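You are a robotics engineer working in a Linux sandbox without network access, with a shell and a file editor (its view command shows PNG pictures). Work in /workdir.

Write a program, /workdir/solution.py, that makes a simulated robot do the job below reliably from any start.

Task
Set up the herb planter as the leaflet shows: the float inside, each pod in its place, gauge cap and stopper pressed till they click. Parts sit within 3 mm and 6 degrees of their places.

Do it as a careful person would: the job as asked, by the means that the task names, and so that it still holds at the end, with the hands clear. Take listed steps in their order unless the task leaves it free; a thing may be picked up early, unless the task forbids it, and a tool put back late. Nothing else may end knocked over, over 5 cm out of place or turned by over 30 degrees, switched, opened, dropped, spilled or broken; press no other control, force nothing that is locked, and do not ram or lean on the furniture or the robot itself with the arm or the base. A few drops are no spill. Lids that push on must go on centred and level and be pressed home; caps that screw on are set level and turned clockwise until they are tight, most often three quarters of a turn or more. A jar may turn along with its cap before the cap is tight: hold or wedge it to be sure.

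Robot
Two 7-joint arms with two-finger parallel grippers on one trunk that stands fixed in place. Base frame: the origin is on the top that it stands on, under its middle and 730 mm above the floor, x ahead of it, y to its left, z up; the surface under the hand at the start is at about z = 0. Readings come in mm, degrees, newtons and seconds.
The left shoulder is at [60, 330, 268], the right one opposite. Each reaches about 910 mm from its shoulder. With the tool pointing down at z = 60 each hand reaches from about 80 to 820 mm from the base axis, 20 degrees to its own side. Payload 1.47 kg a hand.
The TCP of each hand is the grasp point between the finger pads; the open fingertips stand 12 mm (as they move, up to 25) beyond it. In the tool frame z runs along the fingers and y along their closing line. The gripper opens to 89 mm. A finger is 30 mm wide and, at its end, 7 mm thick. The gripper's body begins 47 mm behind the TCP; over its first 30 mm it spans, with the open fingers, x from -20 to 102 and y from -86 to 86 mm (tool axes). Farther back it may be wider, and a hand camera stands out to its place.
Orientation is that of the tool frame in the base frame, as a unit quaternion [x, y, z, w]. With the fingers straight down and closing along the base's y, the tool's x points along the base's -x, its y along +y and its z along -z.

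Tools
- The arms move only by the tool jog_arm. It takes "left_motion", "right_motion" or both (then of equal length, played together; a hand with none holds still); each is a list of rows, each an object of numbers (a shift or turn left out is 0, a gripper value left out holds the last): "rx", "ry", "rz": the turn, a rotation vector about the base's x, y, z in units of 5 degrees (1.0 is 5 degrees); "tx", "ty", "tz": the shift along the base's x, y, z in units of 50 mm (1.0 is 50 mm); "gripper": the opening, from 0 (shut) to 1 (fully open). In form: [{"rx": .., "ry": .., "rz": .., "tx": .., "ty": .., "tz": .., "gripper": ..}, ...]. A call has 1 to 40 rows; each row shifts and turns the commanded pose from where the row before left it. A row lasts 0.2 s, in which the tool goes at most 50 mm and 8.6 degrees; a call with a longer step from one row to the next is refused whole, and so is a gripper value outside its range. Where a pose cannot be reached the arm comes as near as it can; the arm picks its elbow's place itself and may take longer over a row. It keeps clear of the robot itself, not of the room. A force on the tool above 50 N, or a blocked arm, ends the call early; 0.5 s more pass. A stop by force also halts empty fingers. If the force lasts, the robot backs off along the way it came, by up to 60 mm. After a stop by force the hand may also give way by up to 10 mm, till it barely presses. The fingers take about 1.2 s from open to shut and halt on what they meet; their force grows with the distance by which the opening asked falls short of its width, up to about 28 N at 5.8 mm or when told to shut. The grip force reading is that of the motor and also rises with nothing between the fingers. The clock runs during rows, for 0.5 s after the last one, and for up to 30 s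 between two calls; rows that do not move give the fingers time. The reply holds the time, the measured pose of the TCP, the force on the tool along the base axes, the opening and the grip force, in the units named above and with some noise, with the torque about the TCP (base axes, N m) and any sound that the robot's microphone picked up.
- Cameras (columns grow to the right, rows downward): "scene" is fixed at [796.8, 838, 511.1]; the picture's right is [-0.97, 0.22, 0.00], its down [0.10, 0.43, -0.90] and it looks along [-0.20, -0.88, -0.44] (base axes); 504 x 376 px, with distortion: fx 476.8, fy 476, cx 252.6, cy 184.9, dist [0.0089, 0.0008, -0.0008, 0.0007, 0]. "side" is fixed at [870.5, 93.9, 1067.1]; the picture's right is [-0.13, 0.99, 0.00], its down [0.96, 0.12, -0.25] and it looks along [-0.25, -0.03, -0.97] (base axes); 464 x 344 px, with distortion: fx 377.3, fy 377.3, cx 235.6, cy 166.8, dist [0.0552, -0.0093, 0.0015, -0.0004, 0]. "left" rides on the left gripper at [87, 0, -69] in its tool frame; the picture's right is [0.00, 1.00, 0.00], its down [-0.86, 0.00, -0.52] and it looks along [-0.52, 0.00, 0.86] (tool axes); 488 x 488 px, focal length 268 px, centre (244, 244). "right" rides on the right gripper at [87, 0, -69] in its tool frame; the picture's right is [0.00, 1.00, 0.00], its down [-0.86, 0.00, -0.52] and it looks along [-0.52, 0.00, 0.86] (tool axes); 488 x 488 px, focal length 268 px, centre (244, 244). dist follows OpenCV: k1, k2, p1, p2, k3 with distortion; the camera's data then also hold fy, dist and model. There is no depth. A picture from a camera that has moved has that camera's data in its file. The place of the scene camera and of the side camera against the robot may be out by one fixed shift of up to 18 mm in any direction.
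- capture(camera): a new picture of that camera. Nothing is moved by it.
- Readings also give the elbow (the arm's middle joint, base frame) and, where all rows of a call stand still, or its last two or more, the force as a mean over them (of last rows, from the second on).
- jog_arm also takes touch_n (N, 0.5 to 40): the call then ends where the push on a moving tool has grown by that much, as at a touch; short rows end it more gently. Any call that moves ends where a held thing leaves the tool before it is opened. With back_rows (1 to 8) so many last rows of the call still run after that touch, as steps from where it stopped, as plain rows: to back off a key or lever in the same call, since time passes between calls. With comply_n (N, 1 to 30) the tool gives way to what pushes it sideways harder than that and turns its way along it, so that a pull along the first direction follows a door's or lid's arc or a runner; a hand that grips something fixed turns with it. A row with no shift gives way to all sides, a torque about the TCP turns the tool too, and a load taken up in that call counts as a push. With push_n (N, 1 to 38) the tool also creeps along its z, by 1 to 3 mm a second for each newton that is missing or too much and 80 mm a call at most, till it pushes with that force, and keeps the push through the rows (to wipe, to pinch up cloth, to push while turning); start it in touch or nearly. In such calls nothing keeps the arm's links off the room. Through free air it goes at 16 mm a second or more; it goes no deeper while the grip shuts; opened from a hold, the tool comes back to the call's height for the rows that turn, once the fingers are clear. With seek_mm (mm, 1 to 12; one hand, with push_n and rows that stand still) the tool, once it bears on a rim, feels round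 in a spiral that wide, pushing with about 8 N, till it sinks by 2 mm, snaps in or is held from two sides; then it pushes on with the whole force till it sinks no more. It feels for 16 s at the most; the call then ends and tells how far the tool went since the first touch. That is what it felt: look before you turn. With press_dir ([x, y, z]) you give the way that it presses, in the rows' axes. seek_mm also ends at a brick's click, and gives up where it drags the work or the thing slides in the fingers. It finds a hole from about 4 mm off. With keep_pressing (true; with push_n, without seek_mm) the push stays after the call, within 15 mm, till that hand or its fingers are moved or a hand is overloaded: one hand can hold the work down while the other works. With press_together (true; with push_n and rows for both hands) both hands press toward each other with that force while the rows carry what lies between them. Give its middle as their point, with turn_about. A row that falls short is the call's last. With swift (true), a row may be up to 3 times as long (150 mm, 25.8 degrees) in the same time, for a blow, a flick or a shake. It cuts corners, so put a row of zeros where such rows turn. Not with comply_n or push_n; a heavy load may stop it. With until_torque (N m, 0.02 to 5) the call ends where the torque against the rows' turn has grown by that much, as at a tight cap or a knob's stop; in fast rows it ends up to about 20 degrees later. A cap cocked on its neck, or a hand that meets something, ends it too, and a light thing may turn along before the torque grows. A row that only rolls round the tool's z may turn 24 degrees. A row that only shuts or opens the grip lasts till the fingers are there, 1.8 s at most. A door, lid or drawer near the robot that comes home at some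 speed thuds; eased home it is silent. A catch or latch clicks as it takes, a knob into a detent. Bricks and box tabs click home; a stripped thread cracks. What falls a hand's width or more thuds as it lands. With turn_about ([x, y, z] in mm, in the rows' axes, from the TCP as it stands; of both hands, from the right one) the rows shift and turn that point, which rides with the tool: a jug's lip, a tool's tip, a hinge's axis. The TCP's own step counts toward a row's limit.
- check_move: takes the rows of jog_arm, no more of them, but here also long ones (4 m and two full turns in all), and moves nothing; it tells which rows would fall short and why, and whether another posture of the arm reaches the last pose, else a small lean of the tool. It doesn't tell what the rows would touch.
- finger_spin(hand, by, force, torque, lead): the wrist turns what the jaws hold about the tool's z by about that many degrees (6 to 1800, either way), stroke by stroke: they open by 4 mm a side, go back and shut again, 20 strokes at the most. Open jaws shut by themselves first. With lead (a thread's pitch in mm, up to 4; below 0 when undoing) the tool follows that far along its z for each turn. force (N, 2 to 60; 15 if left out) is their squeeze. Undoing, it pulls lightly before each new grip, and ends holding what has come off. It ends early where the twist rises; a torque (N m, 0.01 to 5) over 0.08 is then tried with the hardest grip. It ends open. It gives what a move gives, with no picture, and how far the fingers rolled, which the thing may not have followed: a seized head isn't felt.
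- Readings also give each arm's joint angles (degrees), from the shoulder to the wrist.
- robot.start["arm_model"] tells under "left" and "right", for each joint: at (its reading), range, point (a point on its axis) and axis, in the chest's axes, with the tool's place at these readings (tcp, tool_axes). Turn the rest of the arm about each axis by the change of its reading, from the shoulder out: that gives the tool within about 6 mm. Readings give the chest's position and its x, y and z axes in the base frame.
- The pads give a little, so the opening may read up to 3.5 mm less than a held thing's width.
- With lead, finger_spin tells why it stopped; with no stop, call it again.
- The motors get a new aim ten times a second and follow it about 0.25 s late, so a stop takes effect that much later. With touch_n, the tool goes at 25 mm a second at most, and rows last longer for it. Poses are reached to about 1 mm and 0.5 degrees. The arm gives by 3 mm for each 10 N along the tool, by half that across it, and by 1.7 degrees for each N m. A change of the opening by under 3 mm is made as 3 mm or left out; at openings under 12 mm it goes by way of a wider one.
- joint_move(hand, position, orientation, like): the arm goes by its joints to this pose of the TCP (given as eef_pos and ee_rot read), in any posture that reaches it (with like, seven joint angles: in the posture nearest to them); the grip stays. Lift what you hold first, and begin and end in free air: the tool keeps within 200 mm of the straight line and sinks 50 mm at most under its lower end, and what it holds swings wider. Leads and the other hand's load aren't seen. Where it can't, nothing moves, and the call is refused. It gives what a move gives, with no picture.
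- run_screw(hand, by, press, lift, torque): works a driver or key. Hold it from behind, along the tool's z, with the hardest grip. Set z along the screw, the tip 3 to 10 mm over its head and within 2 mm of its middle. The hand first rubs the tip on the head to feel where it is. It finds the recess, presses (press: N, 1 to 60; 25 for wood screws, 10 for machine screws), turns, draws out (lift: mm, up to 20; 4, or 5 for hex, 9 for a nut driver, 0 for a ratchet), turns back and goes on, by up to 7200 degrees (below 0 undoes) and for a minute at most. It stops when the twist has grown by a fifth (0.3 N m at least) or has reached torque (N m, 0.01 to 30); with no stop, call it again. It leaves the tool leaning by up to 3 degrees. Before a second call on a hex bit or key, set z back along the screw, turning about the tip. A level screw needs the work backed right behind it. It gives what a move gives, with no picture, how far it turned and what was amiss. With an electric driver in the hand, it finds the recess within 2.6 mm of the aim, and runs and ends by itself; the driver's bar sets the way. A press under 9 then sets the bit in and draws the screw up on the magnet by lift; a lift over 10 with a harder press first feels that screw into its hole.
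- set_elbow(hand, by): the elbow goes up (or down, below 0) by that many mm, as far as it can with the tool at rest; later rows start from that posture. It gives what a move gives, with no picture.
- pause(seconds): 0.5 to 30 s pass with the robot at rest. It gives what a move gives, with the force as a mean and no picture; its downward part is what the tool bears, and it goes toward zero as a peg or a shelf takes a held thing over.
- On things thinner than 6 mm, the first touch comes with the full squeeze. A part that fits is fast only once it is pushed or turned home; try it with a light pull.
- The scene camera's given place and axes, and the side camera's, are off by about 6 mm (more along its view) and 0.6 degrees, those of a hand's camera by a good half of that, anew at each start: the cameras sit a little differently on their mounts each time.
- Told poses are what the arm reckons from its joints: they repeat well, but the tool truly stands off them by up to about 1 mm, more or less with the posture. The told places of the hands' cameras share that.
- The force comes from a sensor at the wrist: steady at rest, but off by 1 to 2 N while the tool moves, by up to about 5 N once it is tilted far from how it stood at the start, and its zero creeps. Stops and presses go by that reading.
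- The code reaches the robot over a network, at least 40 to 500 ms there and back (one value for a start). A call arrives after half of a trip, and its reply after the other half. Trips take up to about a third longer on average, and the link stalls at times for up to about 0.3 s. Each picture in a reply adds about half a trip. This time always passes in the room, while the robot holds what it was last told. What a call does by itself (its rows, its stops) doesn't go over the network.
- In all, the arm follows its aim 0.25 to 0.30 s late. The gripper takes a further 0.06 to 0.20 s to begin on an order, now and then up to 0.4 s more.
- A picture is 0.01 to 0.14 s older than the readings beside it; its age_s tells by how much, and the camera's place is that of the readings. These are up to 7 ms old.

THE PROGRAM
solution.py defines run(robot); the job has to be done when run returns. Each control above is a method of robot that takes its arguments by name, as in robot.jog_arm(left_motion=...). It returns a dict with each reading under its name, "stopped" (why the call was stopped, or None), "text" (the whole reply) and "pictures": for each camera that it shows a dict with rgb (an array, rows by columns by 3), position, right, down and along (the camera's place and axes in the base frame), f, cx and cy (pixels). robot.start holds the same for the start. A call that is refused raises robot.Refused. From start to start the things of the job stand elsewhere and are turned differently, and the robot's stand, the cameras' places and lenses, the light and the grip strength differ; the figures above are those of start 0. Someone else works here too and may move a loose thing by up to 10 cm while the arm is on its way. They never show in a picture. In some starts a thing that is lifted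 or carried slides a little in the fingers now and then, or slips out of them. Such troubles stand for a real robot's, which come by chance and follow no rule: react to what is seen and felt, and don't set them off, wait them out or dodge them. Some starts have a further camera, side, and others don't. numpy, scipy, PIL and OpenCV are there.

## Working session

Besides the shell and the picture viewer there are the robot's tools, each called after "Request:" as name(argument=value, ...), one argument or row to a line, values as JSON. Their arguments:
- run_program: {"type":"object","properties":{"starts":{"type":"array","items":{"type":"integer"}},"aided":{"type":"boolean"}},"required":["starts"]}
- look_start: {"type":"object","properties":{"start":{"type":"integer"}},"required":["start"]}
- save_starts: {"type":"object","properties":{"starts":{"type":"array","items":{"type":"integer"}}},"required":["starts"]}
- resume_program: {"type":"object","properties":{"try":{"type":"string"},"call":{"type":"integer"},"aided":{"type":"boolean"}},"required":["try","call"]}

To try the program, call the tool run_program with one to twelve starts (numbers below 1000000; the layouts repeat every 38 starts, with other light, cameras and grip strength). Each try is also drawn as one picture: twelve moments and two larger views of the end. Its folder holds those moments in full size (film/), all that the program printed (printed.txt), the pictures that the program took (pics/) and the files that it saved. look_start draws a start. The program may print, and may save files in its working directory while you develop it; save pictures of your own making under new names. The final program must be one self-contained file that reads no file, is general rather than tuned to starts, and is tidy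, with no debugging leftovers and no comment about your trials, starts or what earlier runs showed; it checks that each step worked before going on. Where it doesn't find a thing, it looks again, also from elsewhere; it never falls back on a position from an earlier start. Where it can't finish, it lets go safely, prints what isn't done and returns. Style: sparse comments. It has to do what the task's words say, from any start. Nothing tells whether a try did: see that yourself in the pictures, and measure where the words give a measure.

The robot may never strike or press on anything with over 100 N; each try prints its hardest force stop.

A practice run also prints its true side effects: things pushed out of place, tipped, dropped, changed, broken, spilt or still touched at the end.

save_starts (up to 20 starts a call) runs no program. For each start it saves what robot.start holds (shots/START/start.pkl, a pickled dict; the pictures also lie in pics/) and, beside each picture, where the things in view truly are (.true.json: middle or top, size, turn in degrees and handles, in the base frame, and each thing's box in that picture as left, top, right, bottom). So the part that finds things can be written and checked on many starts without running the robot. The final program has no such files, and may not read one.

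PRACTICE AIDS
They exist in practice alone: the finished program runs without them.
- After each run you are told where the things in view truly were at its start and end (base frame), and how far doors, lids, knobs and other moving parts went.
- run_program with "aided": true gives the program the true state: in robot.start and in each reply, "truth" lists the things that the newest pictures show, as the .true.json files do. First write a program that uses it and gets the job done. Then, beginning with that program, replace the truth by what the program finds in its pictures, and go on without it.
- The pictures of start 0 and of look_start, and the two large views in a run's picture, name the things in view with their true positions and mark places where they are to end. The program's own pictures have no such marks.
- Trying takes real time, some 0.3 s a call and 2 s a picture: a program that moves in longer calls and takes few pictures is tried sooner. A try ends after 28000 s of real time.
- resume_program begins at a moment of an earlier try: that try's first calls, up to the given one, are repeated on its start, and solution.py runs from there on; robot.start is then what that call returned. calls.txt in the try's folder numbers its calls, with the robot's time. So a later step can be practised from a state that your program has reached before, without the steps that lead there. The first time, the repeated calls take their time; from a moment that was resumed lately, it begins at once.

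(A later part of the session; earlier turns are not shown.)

View /workdir/tmp/a.png

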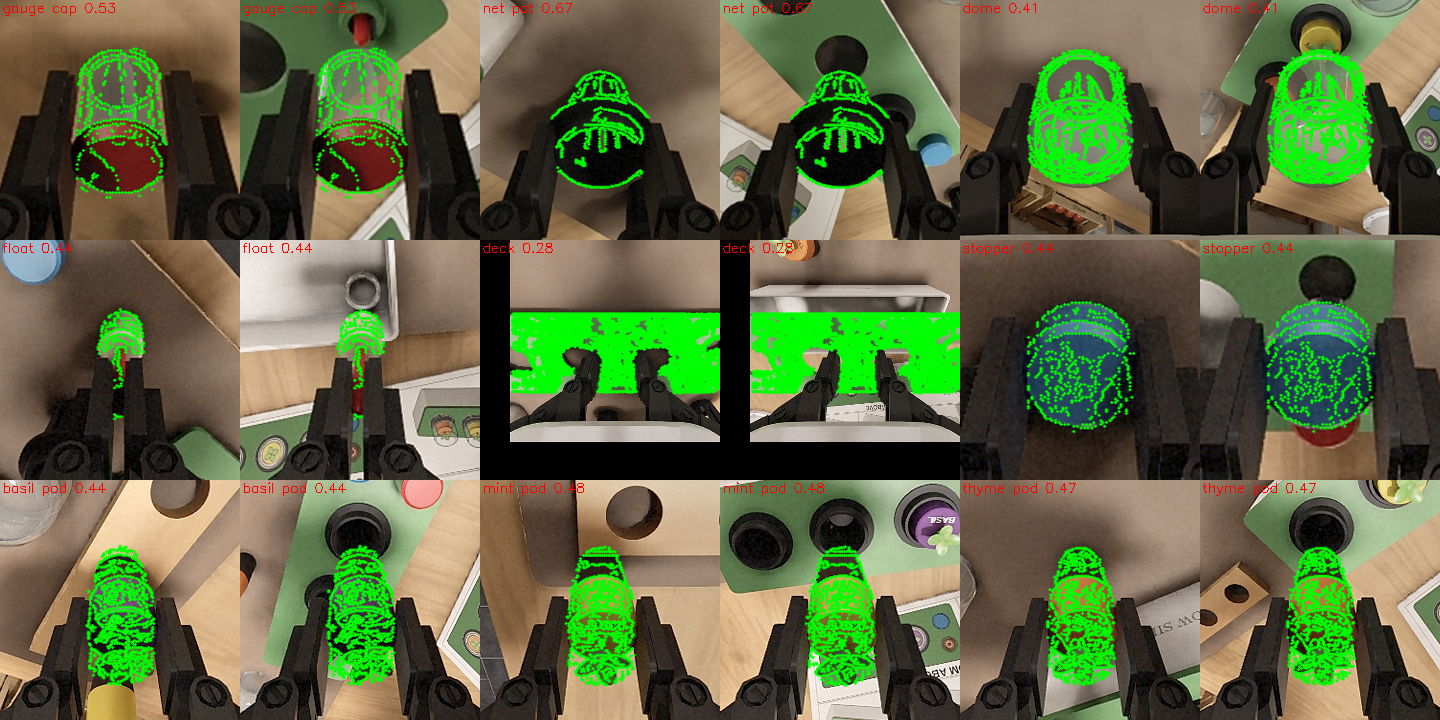

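```bash
cd /workdir && wc -l src/*.py && cat src/a_shapes.py src/b_vision.py
```

```text
  308 src/a_shapes.py
  273 src/b_vision.py
  179 src/c_arms.py
  279 src/d_scene.py
  251 src/e_plan.py
  377 src/f_job.py
 1667 total
"""Sets up the herb planter: float, deck, gauge cap, stopper, net pots, pods and domes.

The hand cameras find every part by fitting its outline. Lengths are in mm, angles in degrees.
"""
import contextlib
import functools
import itertools
from collections import Counter, namedtuple

import cv2
import numpy as np
from scipy.spatial.transform import Rotation

EX, EY, EZ = np.eye(3)
ALL = np.eye(3)


# ---------------------------------------------------------------- geometry

def unit(v):
    return v / np.maximum(np.linalg.norm(v, axis=-1, keepdims=True), 1e-9)


def turn(rotvec):
    return Rotation.from_rotvec(rotvec, degrees=True).as_matrix()


def turn_of(R):
    return Rotation.from_matrix(R).as_rotvec(degrees=True)


def angle(a, b):
    return np.degrees(np.arccos(np.clip(np.dot(unit(a), unit(b)), -1, 1)))


def swing(a, b):
    """The shortest turn that takes direction a to direction b."""
    axis = np.cross(a, b)
    if np.linalg.norm(axis) < 1e-6:
        axis = np.cross(a, EX if abs(a[0]) < 0.9 else EY)
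    return turn(unit(axis) * angle(a, b))


def ramp(x, zero, one):
    return np.clip((x - zero) / (one - zero), 0, 1)


def grid(*axes):
    return np.stack(np.meshgrid(*axes, indexing='ij'), -1).astype(float)


class Pose:
    def __init__(self, p=(0, 0, 0), R=ALL):
        self.p, self.R = np.array(p, float), np.array(R, float)

    def __matmul__(self, other):
        return Pose(self.apply(other.p), self.R @ other.R)

    @property
    def inverse(self):
        return Pose(-self.p @ self.R, self.R.T)

    @property
    def axis(self):
        return self.R[:, 2]

    def apply(self, X):
        return np.asarray(X, float) @ self.R.T + self.p

    def local(self, X):
        return (np.asarray(X, float) - self.p) @ self.R

    def shifted(self, d):
        return Pose(self.p + d, self.R)

    def turned(self, R, about):
        return Pose(R @ (self.p - about) + about, R @ self.R)


def flat(x, y, z, yaw=0):
    return Pose((x, y, z), turn(EZ * yaw))


def ray_span(origin, rays, low, high):
    """Where rays enter and leave a box, in multiples of their length."""
    inverse = 1 / np.where(abs(rays) < 1e-9, 1e-9, rays)
    a, b = (low - origin) * inverse, (high - origin) * inverse
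    return np.minimum(a, b).max(-1), np.maximum(a, b).min(-1)


class Sweep:
    """A profile of (radius, height, colour of the face that ends there), led round a point or a rectangle."""

    def __init__(self, *profile, at=(0, 0), half=(0, 0), solid=True):
        self.corners = np.array([c[:2] for c in profile], float)
        self.colours = [c[2] if len(c) > 2 else None for c in profile[1:]]
        self.along = unit(np.diff(self.corners, axis=0))
        self.normals = self.along[:, ::-1] * [1, -1]
        self.at, self.half, self.solid = np.array(at, float), np.array(half, float), solid
        reach = self.half + self.corners[:, 0].max()
        self.low = np.r_[self.at - reach, self.corners[:, 1].min()]
        self.high = np.r_[self.at + reach, self.corners[:, 1].max()]
        if solid:
            section = self.corners.copy()
            section[section[:, 0] == 0, 0] = -200
            self.start = np.array([-self.half.min(), self.low[2] - 10])
            self.end = self.corners.max(0) + 10
            cells = grid(*[np.arange(a, b + 1) for a, b in zip(self.start, self.end)])
            self.table = -np.array([[cv2.pointPolygonTest(section.astype('f4'), tuple(c), True) for c in row]
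                                    for row in cells], 'f4')

    def distance(self, X):
        d = abs(X[..., :2] - self.at) - self.half
        radius = np.linalg.norm(np.maximum(d, 0), axis=-1) + np.minimum(d.max(-1), 0)
        place = np.stack([radius, X[..., 2]], -1)
        inside = np.clip(place, self.start, self.end - 1)
        return sample(self.table, (inside - self.start)[..., ::-1]) + np.linalg.norm(place - inside, axis=-1)

    def loop(self, radius, step):
        """Points of the path that the profile is led round, and the outward direction at each."""
        n = 4 * int(np.clip(radius * 1.6 / step, 2, 24))
        a = (np.arange(n) + 0.5) * 2 * np.pi / n
        out = np.c_[np.cos(a), np.sin(a)]
        base, outs = [np.sign(out) * self.half], [out]
        for k, sign in itertools.product((0, 1), (1, -1)):
            run = np.arange(step - self.half[1 - k], self.half[1 - k], 2 * step)
            outs.append(np.tile(np.eye(2)[k] * sign, (len(run), 1)))
            base.append(outs[-1] * self.half + np.outer(run, np.eye(2)[1 - k]))
        return np.pad(np.vstack(base) + self.at, ((0, 0), (0, 1))), np.pad(np.vstack(outs), ((0, 0), (0, 1)))

    def surface(self, step):
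        points = [grid(*[np.arange(-h, h + 1, 2 * step) for h in self.half], [self.corners[-1, 1]]).reshape(-1, 3)
                  [:None if self.half.any() else 0] + np.r_[self.at, 0]]
        for a, b in zip(self.corners, self.corners[1:]):
            for r, z in np.linspace(a, b, int(np.linalg.norm(b - a) / step) + 1, endpoint=False):
                base, out = self.loop(r, step / 2 if self.half.any() else step)
                points.append(base + out * r + EZ * z)
        return np.vstack(points)

    def runs(self, eye, step):
        """Yields edges as (points, tangents, outward directions, inner colour, outer colour) as seen from eye."""
        for k in range(1, len(self.corners) - 1):
            (r, z), before, after = self.corners[k], self.colours[k - 1], self.colours[k]
            base, out = self.loop(r, step)
            X, T = base + out * r + EZ * z, np.cross(EZ, out)
            na, nb, across = (out * v[0] + EZ * v[1] for v in (self.normals[k - 1], self.normals[k],
                                                              self.along[k - 1] + self.along[k]))
            a, b = ((n * (eye - X)).sum(1) > 0 for n in (na, nb))
            if self.along[k] @ self.normals[k - 1] < 0:
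                for seen, colour in ((a & ~b, before), (b & ~a, after)):
                    yield X[seen], T[seen], (na + nb)[seen], colour, None
            if before != after or self.along[k] @ self.along[k - 1] < 0.1:
                yield X[a & b], T[a & b], across[a & b], before, after
        if self.half.any():
            return
        offset = eye - np.r_[self.at, 0]
        for k, ((r, z), (nr, nz)) in enumerate(zip(self.corners, self.normals)):
            cosine = (nr * r + nz * (z - offset[2])) / (nr * np.hypot(*offset[:2]) + 1e-9)
            if nr < 0.05 or abs(cosine) >= 1:
                continue
            n = max(1, int(np.linalg.norm(self.corners[k + 1] - (r, z)) / step))
            rz = (r, z) + np.outer((np.arange(n) + 0.5) / n, self.corners[k + 1] - (r, z))
            for a in np.arctan2(offset[1], offset[0]) + np.array([1, -1]) * np.arccos(cosine):
                out = np.array([np.cos(a), np.sin(a), 0])
                T, O = (np.tile(out * v[0] + EZ * v[1], (n, 1)) for v in (self.along[k], (nr, nz)))
                yield np.r_[self.at, 0] + rz[:, :1] * out + rz[:, 1:] * EZ, T, O, self.colours[k], None


def sample(image, uv, how=cv2.INTER_LINEAR):
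    """The image's values at (column, row) places of any array shape."""
    places = uv.reshape(-1, 2).astype('f4')
    n = len(places)
    places = np.concatenate([places, np.zeros((256 - n % 256, 2), 'f4')]).reshape(-1, 256, 2)
    values = cv2.remap(image, places, None, how, borderMode=cv2.BORDER_REPLICATE)
    return values.reshape(-1, *image.shape[2:])[:n].reshape(uv.shape[:-1] + image.shape[2:])


class Shape:
    def __init__(self, name, *sweeps):
        self.name, self.sweeps = name, sweeps
        self.solids, self.holes = [s for s in sweeps if s.solid], [s for s in sweeps if not s.solid]
        self.low = np.min([s.low for s in self.solids], 0)
        self.high = np.max([s.high for s in self.solids], 0)
        self.middle = (self.low + self.high) / 2
        self.size = np.linalg.norm(self.high - self.middle)
        self.clear = any('glass' in s.colours for s in sweeps)
        self.cloud = np.vstack([s.surface(6) for s in self.solids])

    def distance(self, X):
        within = [s.corners[:, 0].min() - np.linalg.norm(X[..., :2] - s.at, axis=-1) for s in self.holes]
        return np.max([np.min([s.distance(X) for s in self.solids], 0)] + within, 0)

    def blocks(self, origin, rays, near, far):
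        """Which rays pass through the shape between these multiples of their length."""
        enter, leave = ray_span(origin, rays, self.low, self.high)
        enter, leave = np.maximum(enter, near), np.minimum(leave, far)
        hit = enter < leave
        if hit.any():
            t = enter[hit, None] + (leave - enter)[hit, None] * np.linspace(0.02, 0.98, 28)
            hit[hit] = self.distance(origin + rays[hit, None] * t[..., None]).min(1) < -0.35
        return hit

    def edges(self, eye, step):
        """The edges seen from eye: points, tangents, outward directions, colours, and which are mere creases."""
        runs = [run for sweep in self.sweeps for run in sweep.runs(eye, step) if run[3]]
        X, T, O = (np.vstack([run[k] for run in runs]) for k in range(3))
        inner, outer = (np.concatenate([[run[k] or ''] * len(run[0]) for run in runs]) for k in (3, 4))
        before_itself = self.blocks(eye, X - eye + unit(O) * step / 2, 1.01, 3) & (outer == '') & (inner != 'red')
        seen = ~self.blocks(eye, X - eye, 0, 0.99)
        return [values[seen] for values in (X, T, O, inner, before_itself | (inner == outer))]


class Part(Shape):
    """Something to be set in.

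    mark: the colour, height and radius of the patch that it is found by.
    tilts: the angles at which it can rest.
    hold: for setting it in, the fingertips' height on it, its width there and the hand's greatest lean.
    pinch: for turning it over, the height at which it is taken and its width there.
    """

    def __init__(self, name, *sweeps, hold, tilts=(0,), mark=None, pinch=None):
        super().__init__(name, *sweeps)
        self.mark, self.tilts, self.hold, self.pinch = mark, tilts, hold, pinch


class Thing:
    def __init__(self, shape, pose, quality=0.0):
        self.shape, self.pose, self.quality = shape, pose, quality

    @property
    def middle(self):
        return self.pose.apply(self.shape.middle)

    @property
    def tilt(self):
        return angle(self.pose.axis, EZ)

    @property
    def cloud(self):
        return self.pose.apply(self.shape.cloud)

    def at(self, pose):
        return Thing(self.shape, pose)

    def distance(self, X):
        return self.shape.distance(self.pose.local(X))


# ---------------------------------------------------------------- the kit

GAUGE_AT, FILLER_AT, WELLS_AT, RACK_AT = (-108, 22), (-108, -20), ((-52, 0), (18, 0), (88, 0)), (295, 105)
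MAT_TOP, RACK_TOP, TANK_FLOOR, TANK_TOP, DECK_TOP = 8, 24, 5, 60, 12


def hole(at, radius, top=DECK_TOP, colour='green'):
    return Sweep((radius + 3, top), (radius, top, colour), (radius, top - 0.3, colour), (radius + 3, top - 0.3),
                 at=at, solid=False)


def pod(name, colour):
    return Part(name, Sweep((0, 0), (10.5, 0, 'black'), (11.8, 2, 'black'), (16, 39.7, 'black'), (16.4, 39.8, 'black'),
                            (16.5, 63.3, colour), (0, 63.3, colour)),
                Sweep((0, 63), (1.5, 63), (1.5, 72), (12, 74), (12, 78), (0, 78)),
                mark=(colour, 52, 15), tilts=(0, 84), hold=(54, 33, 12), pinch=(51, 33))


MAT = Shape('mat', Sweep((0, 0), (15, 0), (15, MAT_TOP, 'mat'), (0, MAT_TOP, 'mat'), half=(405, 150)))
RACK = Shape('rack', Sweep((0, 0), (1, 0), (1, RACK_TOP, 'wood'), (0, RACK_TOP, 'wood'), at=RACK_AT, half=(89, 24)),
             *[hole(np.add(RACK_AT, (u, 0)), 14, RACK_TOP, 'wood') for u in (-60, 0, 60)])
LEAFLET = Shape('leaflet', Sweep((0, -4), (1, -4), (1, 0), (0, 0, 'white'), at=(0, 148), half=(209, 147)))
TANK = Shape('tank', Sweep((0, 0), (6, 0), (7.9, 3.3), (7.9, TANK_TOP, 'white'), (4.2, TANK_TOP, 'white'),
                           (4.2, TANK_FLOOR), (0, TANK_FLOOR), half=(127, 42)))
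RING = Shape('ring', Sweep((16.3, 5), (16.3, 15), (13.5, 14, 'white'), (13.5, 5, 'white'), at=GAUGE_AT))
DECK = Part('deck', Sweep((0, 8), (1, 8), (1, 0), (3.2, 0), (3.2, 8), (8.15, 11.6), (8.2, DECK_TOP, 'green'),
                          (0, DECK_TOP, 'green'), half=(127, 42)),
            Sweep((9, DECK_TOP), (9, 19.5), (5.4, 20, 'green'), (5.4, DECK_TOP, 'black'), at=GAUGE_AT),
            hole(FILLER_AT, 11.5), *[hole(at, 21.4) for at in WELLS_AT], hold=(2.5, 39, 8))
FLOAT = Part('float', Sweep((0, 0), (10.5, 0, 'cream'), (11.9, 1.6, 'cream'), (12, 28.3, 'cream'), (10, 30.3, 'cream'),
                            (2.7, 30.4, 'cream'), (2.85, 77, 'red'), (1.9, 79.4, 'red'), (0, 80, 'red')),
             mark=('cream', 16, 12), tilts=(0, 90), hold=(60, 6, 25), pinch=(22, 24))
CAP = Part('gauge cap', Sweep((0, 0), (13.1, 0.3, 'glass'), (13, 30.4, 'glass'), (13, 32, 'red'), (11.3, 33.8, 'red'),
                              (0, 34, 'red')),
           mark=('red', 32, 8), tilts=(0, 90, 180), hold=(14, 26, 25), pinch=(22, 26))
STOPPER = Part('stopper', Sweep((0, 0), (10, 0, 'blue'), (11.3, 1.3, 'blue'), (11.3, 5.5, 'blue'), (14.7, 5.5, 'blue'),
                                (14.7, 19.3, 'blue'), (13.2, 21, 'blue'), (0, 21, 'blue')),
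               mark=('blue', 13, 13), tilts=(0, 90, 180), hold=(8.5, 30, 16), pinch=(13, 30))
POT = Part('net pot', Sweep((0, 0), (15.3, 0, 'black'), (21.2, 42, 'black'), (27.1, 44.5, 'black'), (27, 44.9, 'black'),
                            (21.5, 45.5, 'black'), (20.4, 55, 'black'), (18.2, 55, 'black'), (13.5, 4), (0, 4)),
           mark=('black', 38, 21), tilts=(0, 75, 180), hold=(47, 42, 8), pinch=(44, 54))
DOME = Part('dome', Sweep((23, 0), (25.5, 0, 'glass'), (25.1, 4, 'glass'), (25.4, 36, 'glass'), (22.7, 43, 'glass'),
                          (18, 46.8, 'glass'), (9.4, 50.2, 'glass'), (0, 51, 'glass')),
            mark=('glass', 26, 22), tilts=(0, 90, 180), hold=(14, 50, 25), pinch=(24, 50))
PODS = [pod('basil pod', 'purple'), pod('mint pod', 'yellow'), pod('thyme pod', 'orange')]
TOPS = {MAT: MAT_TOP, RACK: RACK_TOP, TANK: TANK_FLOOR, DECK: DECK_TOP}

# Where a part sits on the tank; how far above that it begins to pass what it fits into or over; and
# how far above that it is caught, so that it can be let go.
Step = namedtuple('Step', 'part at height entry caught')
DECK_STEP = 1


def assembly(pods):
    return [Step(FLOAT, GAUGE_AT, TANK_FLOOR, 10, 6), Step(DECK, (0, 0), 52, 26, 4.5),
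            Step(CAP, GAUGE_AT, 64, 21, 4.5), Step(STOPPER, FILLER_AT, 58, 6, 3),
            *[Step(POT, at, 22, 42, 12) for at in WELLS_AT],
            *[Step(part, at, 26, 51, 12) for part, at in zip(pods, WELLS_AT)],
            *[Step(DOME, at, 67, 37, 5) for at in WELLS_AT]]


# ---------------------------------------------------------------- the gripper's shape

def fingertip(width):
    """How far the fingertips stand beyond the TCP at this opening."""
    return float(np.interp(width, (0, 20, 40, 60, 75, 89), (23.7, 24.2, 23.2, 20.3, 16.6, 11.6)))


@functools.lru_cache(maxsize=256)
def gripper_boxes(width):
    """Low and high corners, in the tool frame, of boxes that make up the hand; the fingers come first."""
    tip, w = fingertip(width), width / 2
    link = np.interp(width, (0, 30, 60, 89), (51, 64, 75, 85))
    one_side = [((-15, w, tip - 8), (15, w + 7, tip)), ((-15, w, tip - 40), (15, w + 13, tip - 8)),
                ((-14, w, tip - 54), (14, w + 19, tip - 38)), ((-9, w, tip - 66), (9, (w + 19 + link) / 2, tip - 50)),
                ((-9, w, -82), (9, link, tip - 60))]
    boxes = []
    for (x0, y0, z0), (x1, y1, z1) in one_side:
        boxes += [((x0, y0, z0), (x1, y1, z1)), ((x0, -y1, z0), (x1, -y0, z1))]
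    boxes += [((-27, -50, -85), (27, 50, -47)), ((-36, -50, -150), (36, 50, -85)), ((-58, -18, -121), (-30, 18, -84)),
              ((36, -14, -125), (80, 14, -88)), ((76, -16, -102), (103, 16, -65)), ((-44, -52, -200), (44, 52, -150))]
    return np.array(boxes, float)


# ---------------------------------------------------------------- pictures

HUES = {'green': (-130, 22, 0.22), 'yellow': (-85, 14, 0.45), 'orange': (-46, 12, 0.55), 'red': (-5, 16, 0.45),
        'purple': (52, 25, 0.25), 'blue': (150, 25, 0.18)}
MAT_CHROMA = np.array([0.155, -0.16])
SLOPE_UNITS = 64
FLAT = (8, 8, 0.01, 0.001, 0.001, 8)


class Camera:
    """A hand camera's deviation from its told place, and its colour cast."""

    def __init__(self):
        self.mount, self.cast = Pose(), np.array([0.025, -0.04])


class Picture:
    def __init__(self, data, camera, tool, width):
        self.camera, self.tool, self.width = camera, tool, width
        axes = np.array([data['right'], data['down'], data['along']]).T
        self.told = Pose(data['position'], Rotation.from_matrix(axes).as_matrix())
        self.f, self.centre = data['f'], np.array([data['cx'], data['cy']]) - 0.5
        rgb = np.asarray(data['rgb'], 'f4')
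        self.size = np.array(rgb.shape[1::-1])
        smooth = cv2.GaussianBlur(rgb, (0, 0), 0.7)
        self.slopes = [cv2.Sobel(smooth, cv2.CV_32F, k, 1 - k, scale=SLOPE_UNITS / 8).astype('i2') for k in (1, 0)]
        self.level = cv2.GaussianBlur(rgb.mean(2), (0, 0), 4).astype('u1')
        log = np.log(cv2.GaussianBlur(rgb, (0, 0), 1.0) + 4)
        self.chroma, self.light = (log[..., ::2] - log[..., 1:2]).astype('f2'), log.mean(2).astype('f2')
        self.maps = {}

    @property
    def pose(self):
        return self.told @ self.camera.mount

    def project(self, X):
        Y = self.pose.local(X)
        return self.centre + self.f * Y[..., :2] / np.maximum(Y[..., 2:], 1)

    def hand_depth(self):
        """At half the resolution, how far along its view the camera sees its own hand."""
        if self.maps.get('mount') is not self.camera.mount:
            lens = self.tool.inverse @ self.pose
            uv = grid(np.arange(self.size[1] // 2, self.size[1], 2), np.arange(0, self.size[0], 2))[..., ::-1]
            rays = np.dstack([(uv - self.centre) / self.f, np.ones(uv.shape[:2])]) @ lens.R.T
            depth = np.full(self.size[::-1] // 2, 1e6, 'f4')
            lower = depth[len(depth) - len(rays):]
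            for low, high in gripper_boxes(self.width)[:11] + [[-1, -0.3, -1], [1, 0.3, 1]]:
                enter, leave = ray_span(lens.p, rays, low, high)
                lower[:] = np.where((enter < leave) & (leave > 0), np.minimum(lower, enter), lower)
            depth[int(0.88 * len(depth)):] = 0
            self.maps.update(mount=self.camera.mount, hand=depth)
        return self.maps['hand']

    def shows(self, X, others=()):
        """Which points lie in the frame and are hidden neither by the hand nor by the other things."""
        uv, eye = self.project(X), self.pose.p
        seen = ((uv > 4) & (uv < self.size - 5)).all(-1)
        rays = X[seen] - eye
        free = rays @ self.pose.axis < sample(self.hand_depth(), uv[seen] / 2, cv2.INTER_NEAREST)
        for other in others:
            if not other.shape.clear:
                free &= ~other.shape.blocks(other.pose.local(eye), rays @ other.pose.R, 0, 0.99)
        seen[seen] = free
        return seen

    def likeness(self, colour, uv):
        """From 0 to 1, how well the picture matches a colour at these places."""
        if colour not in self.maps:
            a, b = (self.chroma - self.camera.cast.astype('f4')).transpose(2, 0, 1)
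            hue, strength, light = np.degrees(np.arctan2(b, a)), np.hypot(a, b), self.light.astype('f4')
            brown = (a * MAT_CHROMA[0] + b * MAT_CHROMA[1]) / (MAT_CHROMA @ MAT_CHROMA)
            if colour in HUES:
                middle, spread, least = HUES[colour]
                off = abs((hue - middle + 180) % 360 - 180)
                like = ramp(off, 1.6 * spread, 0.7 * spread) * ramp(strength, 0.7 * least, 1.25 * least)
            elif colour == 'black':
                like = ramp(light + 0.5 * np.clip(brown, 0, 1), 5.0, 3.3) * ramp(strength, 0.7, 0.4)
            elif colour == 'white':
                like = ramp(strength, 0.16, 0.07) * ramp(light, 4.0, 4.8)
            elif colour == 'glass':
                like = ramp(brown, 1.0, 0.45) * ramp(strength, 0.35, 0.25) * ramp(light, 3.3, 3.9)
            elif colour == 'cream':
                like = ramp(np.hypot(a - 0.03, (b + 0.15) / 2), 0.13, 0.05) * ramp(light, 3.6, 4.4)
            elif colour == 'mat':
                like = ramp(np.hypot(a - MAT_CHROMA[0], b - MAT_CHROMA[1]), 0.10, 0.05)
            else:
                like = ramp(abs(hue + 58), 22, 12) * ramp(strength, 0.24, 0.30)
            self.maps[colour] = (like * 255).astype('u1')
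        return sample(self.maps[colour], uv) / 255


def colour_at(pictures, colour, X, others=()):
    """The mean likeness to a colour at points in space, over the pictures that show them."""
    total, count = np.zeros(X.shape[:-1]), np.zeros(X.shape[:-1])
    for picture in pictures:
        seen = picture.shows(X, others)
        total[seen] += picture.likeness(colour, picture.project(X[seen]))
        count += seen
    return total / np.maximum(count, 1), count


class Outline:
    """The edges of a thing that a picture should show."""

    def __init__(self, thing, picture, others=(), spacing=3.0):
        self.picture, shape, pose = picture, thing.shape, thing.pose
        eye = pose.local(picture.pose.p)
        step = spacing * np.linalg.norm(eye - shape.middle) / picture.f
        X, T, O, inner, crease = shape.edges(eye, step)
        keep = picture.shows(pose.apply(X), others)
        self.X, self.inner, self.crease = pose.apply(X[keep]), inner[keep], crease[keep]
        self.uv = picture.project(self.X)
        tangent, outward = (picture.project(self.X + V[keep] @ pose.R.T * 0.1) - self.uv for V in (T, O))
        self.normal = unit(tangent[:, ::-1] * [1, -1])
        self.normal *= np.where((self.normal * outward).sum(1) < 0, -1, 1)[:, None]
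        self.faint = np.where(np.isin(self.inner, ('glass', 'yellow', '')), 0.018, 0.04)[:, None]

    def evidence(self, uv, how=cv2.INTER_LINEAR):
        """For places (edge point, trial): the contrast across the edge, and how much it looks like this edge."""
        picture, normal = self.picture, self.normal[:, None]
        gx, gy = (sample(slope, uv, how) / np.float32(SLOPE_UNITS) for slope in picture.slopes)
        across = ((gx * normal[..., :1] + gy * normal[..., 1:]) ** 2).mean(-1)
        aligned = across / ((gx ** 2 + gy ** 2).mean(-1) + 1e-6)
        relative = across / (sample(picture.level, uv) + 20.0) ** 2
        like = np.where(self.crease[:, None], 0.35, np.ones(across.shape))
        for colour in set(self.inner) - {''}:
            own = (self.inner == colour) & ~self.crease
            inside, outside = (picture.likeness(colour, uv[own] + normal[own] * s) for s in (-2.2, 2.2))
            like[own] = np.clip(0.1 + 0.3 * inside + 1.8 * (inside - outside), 0.08, 1)
        return np.sqrt(across), relative / (relative + self.faint ** 2) * aligned ** 2 * like

    def peaks(self, reach):
        """Offsets along the normals at which the picture has edges, and the weight of each."""
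        steps = np.arange(-reach - 1, reach + 1.1, 0.5)
        contrast, weight = self.evidence(self.uv[:, None] + self.normal[:, None] * steps[:, None], cv2.INTER_CUBIC)
        before, here, after = contrast[:, :-2], contrast[:, 1:-1], contrast[:, 2:]
        strongest = cv2.dilate(contrast, np.ones((1, 13), 'u1'))[:, 1:-1] if len(contrast) else here
        top = (here > before) & (here >= after)
        fine = np.clip(0.25 * (after - before) / np.maximum(2 * here - before - after, 1e-6), -0.3, 0.3)
        return steps[1:-1] + fine, weight[:, 1:-1] * top * np.minimum(1, 1.6 * here / (strongest + 1e-6)) ** 2

    def motion(self, about):
        """How each edge point moves along its normal, in pixels, with a shift and a turn about a point."""
        camera = self.picture.pose
        Y = camera.local(self.X)
        g = np.c_[self.normal, -(self.normal * Y[:, :2]).sum(1) / Y[:, 2]] * self.picture.f / Y[:, 2:] @ camera.R.T
        return np.c_[g, np.cross(self.X - about, g) * np.pi / 180]


class Sketch:
    """The edges that one picture shows on a thing, kept as points on it; it can be fitted like a shape."""

    def __init__(self, thing, picture):
        shape, lens = thing.shape, thing.pose.inverse @ picture.pose
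        uv = np.argwhere(cv2.Canny(*picture.slopes, SLOPE_UNITS, 2.5 * SLOPE_UNITS, L2gradient=True))[::2, ::-1] + 0.0
        rays = np.c_[(uv - picture.centre) / picture.f, np.ones(len(uv))] @ lens.R.T
        enter, leave = ray_span(lens.p, rays, shape.low - 2, shape.high + 2)
        uv, rays, enter, leave = (values[enter < leave] for values in (uv, rays, enter, leave))
        depths = np.linspace(enter, leave, 60, axis=1)
        gaps = np.maximum(shape.distance(lens.p + rays[:, None] * depths[..., None]), 0)
        depth = depths[range(len(uv)), gaps.argmin(1), None]
        slopes = np.stack([sample(slope, uv) for slope in picture.slopes], 2).astype(float)
        normal = np.linalg.svd(slopes)[2][:, 0]
        O, T = (np.pad(v, ((0, 0), (0, 1))) @ lens.R.T for v in (normal, normal[:, ::-1] * [1, -1]))
        X = lens.p + rays * depth
        keep = (gaps.min(1) < 1.5) & np.all([picture.shows(thing.pose.apply(X + O * s)) for s in (-1, 1)], 0)
        self.middle, self.found = shape.middle, (X[keep], T[keep], O[keep])

    def edges(self, eye, step):
        n = len(self.found[0])
        return *self.found, np.full(n, ''), np.zeros(n, bool)


def solve(J, offsets, weights, prior, so_far, spreads):
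    """The robust step that brings edge points onto picture edges, and how well each point then matches."""
    step = np.zeros(J.shape[1])
    for spread in spreads:
        miss = offsets - (J @ step)[:, None]
        w = weights * np.exp(-0.5 * (miss / spread) ** 2)
        total = w.sum(1)
        pull = (w * miss).sum(1) / (total + 1e-9)
        trust = total / (total + 0.25) / (4 * spread ** 2)
        step += np.linalg.solve((J.T * trust) @ J + np.diag(prior ** -2.0),
                                J.T @ (trust * pull) - (so_far + step) / prior ** 2)
    miss = offsets - (J @ step)[:, None]
    return step, np.minimum(1, (weights * np.exp(-0.5 * (miss / 1.2) ** 2)).sum(1))


def moved(thing, step, frame):
    return thing.pose.turned(turn(frame @ step[3:]), thing.middle).shifted(frame @ step[:3])


def fit(thing, pictures, prior, others=(), frame=ALL, reaches=(5, 3, 2)):
    """Refines a pose; prior gives its spread along and about the frame's axes."""
    thing, prior, total = thing.at(thing.pose), np.maximum(prior, 1e-3), np.zeros(6)
    for reach in reaches:
        outlines = [o for o in (Outline(thing, picture, others) for picture in pictures) if len(o.X) > 8]
        if not outlines:
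            return thing
        J = np.vstack([o.motion(thing.middle) for o in outlines]) @ np.kron(np.eye(2), frame)
        offsets, weights = (np.vstack(part) for part in zip(*[o.peaks(reach + 1) for o in outlines]))
        step, match = solve(J, offsets, weights, prior, total, np.geomspace(reach * 0.5, reach * 0.33, 5))
        thing.pose, total = moved(thing, step, frame), total + step
    crease = np.concatenate([o.crease for o in outlines])
    thing.quality = match[~crease].sum() / ((~crease).sum() + 8)
    return thing


def slide(thing, pictures, shifts, others=(), creases=False):
    """The thing moved by whichever of the shifts lays its outline best on the pictures."""
    score, count = np.zeros(len(shifts)), 8
    for picture in pictures:
        outline = Outline(thing, picture, others, spacing=5.0)
        if len(outline.X) > 4:
            used = ~outline.crease | creases
            score += outline.evidence(picture.project(outline.X[:, None] + shifts))[1][used].sum(0)
            count += used.sum()
    return Thing(thing.shape, thing.pose.shifted(shifts[np.argmax(score)]), score.max() / count)


def disc(radius, step, frame=ALL):
    side = np.arange(-(radius // step), radius // step + 1) * step
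    shifts = grid(side, side, [0]).reshape(-1, 3)
    return shifts[np.linalg.norm(shifts, axis=1) <= radius + 1e-6] @ frame.T


def calibrate(camera, pictures, things, others):
    """Finds how the camera sits on its mount, together with the places of things that stand flat."""
    prior = np.r_[[4.0] * 3, [0.5] * 3, np.tile(FLAT, len(things))]
    total = np.zeros(len(prior))
    for reach in (7, 4, 3, 2):
        rows, offsets, weights = [], [], []
        for (k, thing), picture in itertools.product(enumerate(things), pictures):
            outline = Outline(thing, picture, [o for o in others if o is not thing])
            if len(outline.X) > 8:
                J = np.zeros((len(outline.X), len(prior)))
                J[:, :6] = -outline.motion(picture.pose.p) @ np.kron(np.eye(2), picture.pose.R)
                J[:, 6 + 6 * k:12 + 6 * k] = outline.motion(thing.middle)
                for gathered, part in zip((rows, offsets, weights), (J, *outline.peaks(reach + 1))):
                    gathered.append(part)
        step, match = solve(np.vstack(rows), np.vstack(offsets), np.vstack(weights), prior, total,
                            np.geomspace(reach * 0.5, reach * 0.33, 6))
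        total += step
        camera.mount = camera.mount @ Pose(step[:3], turn(step[3:6]))
        for k, thing in enumerate(things):
            thing.pose = moved(thing, step[6 + 6 * k:12 + 6 * k], ALL)
    return match.mean()
```

```bash
cd /workdir && cat src/f_job.py
```

```text
# ---------------------------------------------------------------- the job

PATIENCE = 20
CLOSE_VIEWS = ((-70, -10, 170), (70, -10, 170))
CALIBRATION_VIEWS = ((0, (-80, 10, 300)), (-110, (-40, 10, 150)), (0, (20, 10, 290)), (110, (70, 10, 150)),
                     (0, (140, 10, 250)))
SEARCH = [(0, 0)] + [(reach, bearing) for reach in (1.2, 2.4) for bearing in (0, 180, 60, 240, 120, 300)]


class Job:
    def __init__(self, robot):
        readings = dict(robot.start)
        self.arms = [Arm(robot, readings, side) for side in ('left', 'right')]
        self.scene, self.whim, self.surveys = Scene(), 0.0, 0
        self.holding, self.clicked, self.presses = None, set(), Counter()
        self.oriented = self.upset = self.finished = False

    @property
    def undone(self):
        return [k for k in range(len(self.scene.steps)) if k not in self.scene.fitted]

    def planner(self, handled=None):
        return Planner(self.scene, handled, self.whim)

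    def travel(self, arm, pose, width=None):
        """Brings an empty hand to a pose from above, with the other arm out of the way."""
        for other in self.arms:
            if other is not arm and pose is not arm.rest and np.linalg.norm(other.pose.p - other.rest.p) > 20:
                self.travel(other, other.rest)
        planner = self.planner()
        self.rise(arm, planner)
        if width is not None:
            arm.grip(width)
        over = planner.above(pose, arm.width)
        for hop in planner.hops(arm, over) or [arm.rest, over]:
            arm.repose(hop)
        if over.p[2] > pose.p[2] + 1:
            arm.move(pose)

    def rise(self, arm, planner):
        over = planner.above(arm.pose, arm.width)
        if over.p[2] > arm.pose.p[2] + 3:
            arm.move(over, within=25)

    def view(self, arm, point, wishes):
        pictures = []
        for twist, lean, distance in wishes:
            pose = self.planner().viewpoint(arm, point, twist + 60 * self.whim * np.random.uniform(-1, 1), lean, distance)
            if pose:
                self.travel(arm, pose, OPEN)
                pictures.append(arm.look())
        return pictures

    def survey(self):
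        """Pictures of the whole table, from other places each time."""
        dx, dy = 40 * np.sin(2.1 * self.surveys), 50 * np.sin(1.3 * self.surveys)
        self.surveys += 1
        pictures = []
        for arm in self.arms:
            for x, y in ((380, 440), (380, 260), (380, 80), (590, 80), (590, 260), (590, 440)):
                self.travel(arm, Pose((x + dx, (dy - y) * arm.mirror, 270), attitude(0, 15)), OPEN)
                pictures.append(arm.look())
        return pictures

    def get_bearings(self):
        """Finds the mat, leaflet, tank and deck, calibrates both cameras on them, and then finds the small parts."""
        scene = self.scene = Scene()
        for arm in self.arms:
            arm.camera = Camera()
            arm.move(Pose((*arm.pose.p[:2], 340), arm.pose.R), within=50)
            arm.repose(Pose((*arm.rest.p[:2], 340), arm.rest.R))
        pictures = self.survey()
        own = {arm: [p for p in pictures if p.camera is arm.camera] for arm in self.arms}
        for arm in self.arms:
            balance(arm.camera, own[arm])
        scene.find_mat(pictures)
        scene.leaflet = find_leaflet(pictures)
        deck = scene.find_deck(pictures, [MAT_TOP])
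        scene.tank, scene.loose = scene.find_tank(pictures), [deck]
        if min(thing.quality for thing in (scene.mat, scene.leaflet, scene.tank, deck)) < FAIR / 2:
            raise Setback('the mat, leaflet, tank and deck were not all found')
        for arm in self.arms[::-1]:
            for u, wish in CALIBRATION_VIEWS:
                own[arm] += self.view(arm, scene.tank.pose.apply((u, 0, 50)), [wish])
            if calibrate(arm.camera, own[arm], [scene.tank, deck], scene.things) < FIRM:
                raise Setback('the tank did not stay in its place')
        pictures = sum(own.values(), [])
        scene.mat, scene.leaflet = fit(scene.mat, pictures, FLAT), fit(scene.leaflet, pictures, FLAT)
        scene.rack, scene.table = Thing(RACK, scene.mat.pose), find_table(pictures, scene.mat, scene.leaflet)
        pods = read_leaflet(scene.leaflet, pictures)
        if not pods:
            raise Setback('the leaflet could not be read')
        scene.steps = assembly(pods)
        scene.take_stock(pictures)
        self.oriented, self.upset = True, any(scene.missing(step.part) for step in scene.steps)

    def pick_out(self, part):
        """A loose part of this kind; one that has come to lie on the planter goes first."""
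        found = [thing for thing in self.scene.loose if thing.shape is part]
        if not found:
            raise Setback(f'the {part.name} is not to be seen')
        return max(found, key=lambda t: 2 * self.scene.on_planter(t) + t.quality + self.whim * np.random.random())

    def take(self, thing, transfer, pictures):
        """Grips a thing as planned, after a last look, and lifts it clear."""
        arm, grip = transfer.arm, transfer.grip
        self.travel(arm, poised(grip), grip.opening)
        last, others = arm.look(), self.scene.around(thing)
        found = self.scene.settle(thing, [*pictures, last], others)
        if fit(found, [last], np.array(FLAT) / 20, others).quality < 0.5 * found.quality:
            raise Setback(f'the {thing.shape.name} has moved')
        change = found.pose @ thing.pose.inverse
        if thing.shape is not DECK:
            change = Pose().turned(swing(thing.pose.axis, found.pose.axis), thing.middle)
            change = change.shifted(found.middle - thing.middle)
        pose = change @ grip.pose
        arm.move(change @ poised(grip), pace=0.3)
        if arm.feel(pose, 7, pace=0.1) and np.linalg.norm(arm.pose.p - pose.p) > 3:
            raise Setback(f'the fingers met something beside the {thing.shape.name}')
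        load = arm.pose.inverse @ pose @ grip.load.pose
        arm.grip(0)
        if not -4 < arm.width - grip.width < 4:
            arm.grip(grip.opening)
            raise Setback(f'the fingers missed the {thing.shape.name}')
        self.scene.loose.remove(thing)
        self.holding = arm, grip._replace(pose=arm.pose, load=thing.at(load), width=arm.width)
        arm.look()
        arm.move(arm.pose.shifted(grip.way * 15), pace=0.15)

    def check_load(self):
        """Looks at how the load sits in the fingers, and returns the picture."""
        arm, grip = self.holding
        if arm.width < grip.width - 4:
            raise Setback(f'the {grip.load.shape.name} has slipped')
        picture, tool = arm.look(), arm.pose
        load = grip.load.at(tool @ grip.load.pose)
        firm, starts = fit(load, [picture], (0.1, 0.1, 1.5, 0.05, 0.1, 0.05), frame=tool.R), [load]
        if firm.quality < FIRM:
            shifts = disc(15, 1.5, tool.R[:, [0, 2, 1]])
            pitched = [load.at(load.pose.turned(turn(tool.R[:, 1] * pitch), tool.apply(EZ * 15)))
                       for pitch in range(-30, 31, 10)]
            starts += sorted((slide(guess, [picture], shifts) for guess in pitched), key=lambda t: -t.quality)[:2]
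        slid = [fit(start, [picture], (2, 0.1, 4, 0.05, 6, 0.05), frame=tool.R) for start in starts]
        found = max(firm, *slid, key=lambda t: t.support / (1 + (t is not firm) * (
            0.3 + 0.02 * np.linalg.norm(t.cloud - load.cloud, axis=1).max())))
        self.holding = arm, grip._replace(load=Thing(load.shape, tool.inverse @ found.pose, found.quality))
        return picture

    def aim(self, goal, near):
        """The tool pose that puts the load on a goal; a round part's turn is taken from the pose near."""
        load = self.holding[1].load
        if load.shape is DECK:
            return goal.pose @ load.pose.inverse
        R = swing(near.R @ load.pose.axis, goal.pose.axis) @ near.R
        return Pose(goal.pose.p - R @ load.pose.p, R)

    def carry(self, place):
        arm, grip = self.holding
        stops = self.planner().carry(arm, arm.joints, arm.pose, place, grip)
        if not stops:
            raise Setback(f'there is no way to carry the {grip.load.shape.name}')
        arm.move(*stops, pace=0.7)

    def let_go(self):
        arm, grip = self.holding
        arm.grip(grip.width + (19 if grip.load.shape is DECK else 15))
        self.holding = None
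        arm.move(arm.pose.shifted(EZ * 25), pace=0.2, within=25)

    def set_down(self, goal, place):
        arm = self.holding[0]
        self.carry(place)
        self.check_load()
        place = self.aim(goal, place)
        place = place.shifted(EZ * max(0, 1 - self.planner().headroom(place, arm.width)))
        arm.move(place.shifted(EZ * 20), pace=0.6)
        arm.feel(place.shifted(-EZ * 3), 4, pace=0.04)
        self.let_go()
        self.scene.loose.append(goal)

    def line_up(self, k, place):
        """Brings the load to just over its seat, correcting by sight at two heights."""
        scene, step, arm = self.scene, self.scene.steps[k], self.holding[0]
        pictures, loads = [], []
        for height in (step.entry + 12, step.entry + 5):
            pictures.append(self.check_load())
            grip = self.holding[1]
            loads.append(grip.load.at(arm.pose @ grip.load.pose))
            if not scene.check_planter(pictures, *loads):
                raise Setback('the planter is not where it was')
            place = self.aim(scene.seat(k), place)
            if self.planner().gaps(place, grip.width, [t.cloud for t in scene.things]).min() < 1:
                raise Setback(f'the fingers have no room to set the {step.part.name} in')
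            arm.move(Pose((*place.p[:2], arm.pose.p[2]), place.R), place.shifted(EZ * height), pace=0.4)
        return place

    def feel_in(self, step, place):
        """Lowers the load till it bears; while that is on a rim, it tries again a little to one side."""
        arm = self.holding[0]
        for reach, bearing in SEARCH:
            goal = place.shifted(turn(EZ * (heading(place.R[:, 0]) + bearing)) @ EX * reach)
            if reach:
                arm.move(arm.pose.shifted(EZ * 2), Pose((*goal.p[:2], arm.pose.p[2] + 2), goal.R), pace=0.1)
            arm.feel(goal.shifted(-EZ * 3), 4, pace=0.04)
            if arm.pose.p[2] < place.p[2] + step.caught or arm.clicked:
                return True
        return False

    def set_in(self, k, place):
        step, arm = self.scene.steps[k], self.holding[0]
        self.carry(place)
        arm.clicked = False
        for _ in range(2):
            place = self.line_up(k, place)
            if self.feel_in(step, place):
                self.clicked |= {k} if arm.clicked else set()
                return self.let_go()
            arm.move(place.shifted(EZ * (step.entry + 30)), pace=0.3)
        raise Setback(f'the {step.part.name} does not go in')

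    def confirm(self, k):
        """Looks whether a part sits in its seat, and notes it as fitted or loose."""
        scene = self.scene
        arm = nearest(self.arms, scene.seat(k).middle)
        if k == DECK_STEP:
            pictures = [p for u in (-70, 70) for p in self.view(arm, scene.seat(k).pose.apply((u, 0, 0)), CLOSE_VIEWS)]
        else:
            pictures = self.view(arm, scene.seat(k).middle, CLOSE_VIEWS)
            if not scene.check_planter(pictures, scene.seat(k)):
                raise Setback('the planter is not where it was')
        seat = scene.seat(k)
        square = fit(seat, pictures, FLAT, scene.things)
        found = max(square, fit(square, pictures, (3, 3, 3, 4, 4, 1), scene.things, reaches=(8, 6, 4, 2)),
                    key=lambda t: t.quality + 0.04 * (t is square))
        if found.quality < FAIR:
            raise Setback(f'the {seat.shape.name} is not in its seat')
        if not scene.sits(found, k):
            scene.loose.append(found)
            return False
        scene.fitted[k] = seat
        if k == DECK_STEP:
            scene.move_planter(square)
        return True

    def press(self, k):
        """Presses a part with the shut fingertips, ever harder, till it clicks."""
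        thing = self.scene.fitted[k]
        top, planner = thing.pose.apply(EZ * thing.shape.high[2]), self.planner(thing)
        poses = [Pose(top + EZ * fingertip(0), attitude(yaw)) for yaw in range(0, 360, 15)]
        costs = {arm: planner.rate(arm, poses, [(0, 0)] * len(poses)) for arm in self.arms}
        arm = min(costs, key=lambda arm: costs[arm].min())
        if costs[arm].min() == np.inf:
            raise Setback(f'the {thing.shape.name} can not be reached')
        pose = poses[costs[arm].argmin()]
        self.travel(arm, pose.shifted(EZ * 30), 0)
        if not self.scene.check_planter([arm.look()]):
            raise Setback('the planter is not where it was')
        pose = Pose(thing.pose.apply(EZ * (thing.shape.high[2] + fingertip(0))), pose.R)
        arm.move(pose.shifted(EZ * 10), pace=0.4)
        arm.clicked = False
        if not arm.feel(pose.shifted(-EZ * 4), 3, pace=0.04):
            raise Setback(f'the {thing.shape.name} was not felt')
        for force in (14, 22, 30, 38, 38):
            if not arm.clicked:
                arm.push(force)
        if not arm.clicked:
            arm.feel(arm.pose.shifted(-EZ * 6), 7, pace=0.01)
        self.clicked |= {k} if arm.clicked else set()
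        arm.move(pose.shifted(EZ * 25), pace=0.3, within=25)

    def advance(self, k):
        """Makes one move toward getting a part into its seat."""
        scene, part = self.scene, self.scene.steps[k].part
        thing = self.pick_out(part)
        pictures = self.view(nearest(self.arms, thing.middle), thing.middle, CLOSE_VIEWS)
        if scene.on_planter(thing):
            scene.check_planter(pictures)
        if not scene.refresh(pictures):
            raise Setback('a part has left its place')
        if thing not in scene.loose:
            return
        if scene.sits(thing, k):
            scene.loose.remove(thing)
        else:
            transfer = self.planner(thing).plan(self.arms, thing, scene.seat(k))
            if not transfer:
                thing, transfer = self.planner().clearing(self.arms, thing)
            if not transfer:
                raise Setback(f'there is no way to take the {part.name}')
            self.clicked.discard(k)
            self.take(thing, transfer, pictures)
            if not transfer.final:
                return self.set_down(transfer.goal, transfer.place)
            self.set_in(k, transfer.place)
        self.confirm(k)

    def inspect(self):
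        """Looks once more at the parts on top of the finished planter."""
        for k, step in enumerate(self.scene.steps):
            if step.part in (CAP, STOPPER, DOME):
                del self.scene.fitted[k]
                if not self.confirm(k):
                    return
        self.finished = True

    def empty_hand(self):
        """Puts down whatever is held: on a free spot if there is a way, else where it is."""
        arm, grip = self.holding
        arm.call('pause', seconds=1.2)
        if arm.width > 3:
            planner = self.planner()
            goals = planner.spots(self.arms, grip.load.shape, rest_tilt(grip.load.at(grip.pose @ grip.load.pose)))
            for _, goal, place in planner.places(arm, grip, goals)[:6]:
                if arm.width > grip.width - 4 and planner.carry(arm, arm.joints, arm.pose, place, grip):
                    return self.set_down(goal, place)
            arm.feel(arm.pose.shifted(-EZ * 170), 5, pace=0.1)
        self.let_go()

    def recover(self):
        if self.holding:
            self.empty_hand()
        self.scene.take_stock(self.survey())
        self.upset = False

    def unpressed(self):
        return [k for k in self.scene.fitted if self.scene.steps[k].part in (CAP, STOPPER) and k not in self.clicked]

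    def act(self):
        """Does the next thing that is due."""
        due = [k for k in self.unpressed() if self.presses[k] < 3]
        if not self.oriented:
            self.get_bearings()
        elif self.upset:
            self.recover()
        elif due:
            self.presses[due[0]] += 1
            self.press(due[0])
        elif self.undone:
            self.advance(self.undone[0])
        else:
            self.inspect()

    def work(self):
        """Goes on as long as parts keep getting fitted; after setbacks it varies its views and grips."""
        most, stalls = 0, 0
        while not self.finished and stalls < PATIENCE:
            stalls += 1
            try:
                self.act()
            except Setback as setback:
                print('Trying again:', setback)
                self.upset, self.whim = True, min(1.0, self.whim + 0.25)
            if len(self.scene.fitted) > most:
                most, stalls, self.whim = len(self.scene.fitted), 0, 0.0

    def withdraw(self):
        for _ in range(3):
            with contextlib.suppress(Setback):
                if self.holding:
                    self.empty_hand()
                for arm in sorted(self.arms, key=lambda arm: arm.pose.p[2]):
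                    self.travel(arm, arm.rest, OPEN)
                return


def run(robot):
    job = Job(robot)
    try:
        job.work()
    finally:
        job.withdraw()
    steps = job.scene.steps
    faults = [f'{steps[k].part.name} not in place' for k in job.undone]
    faults += [f'{steps[k].part.name} not heard to click' for k in job.unpressed()]
    print('Not done: ' + ', '.join(faults) if faults else 'The planter is set up.')
```

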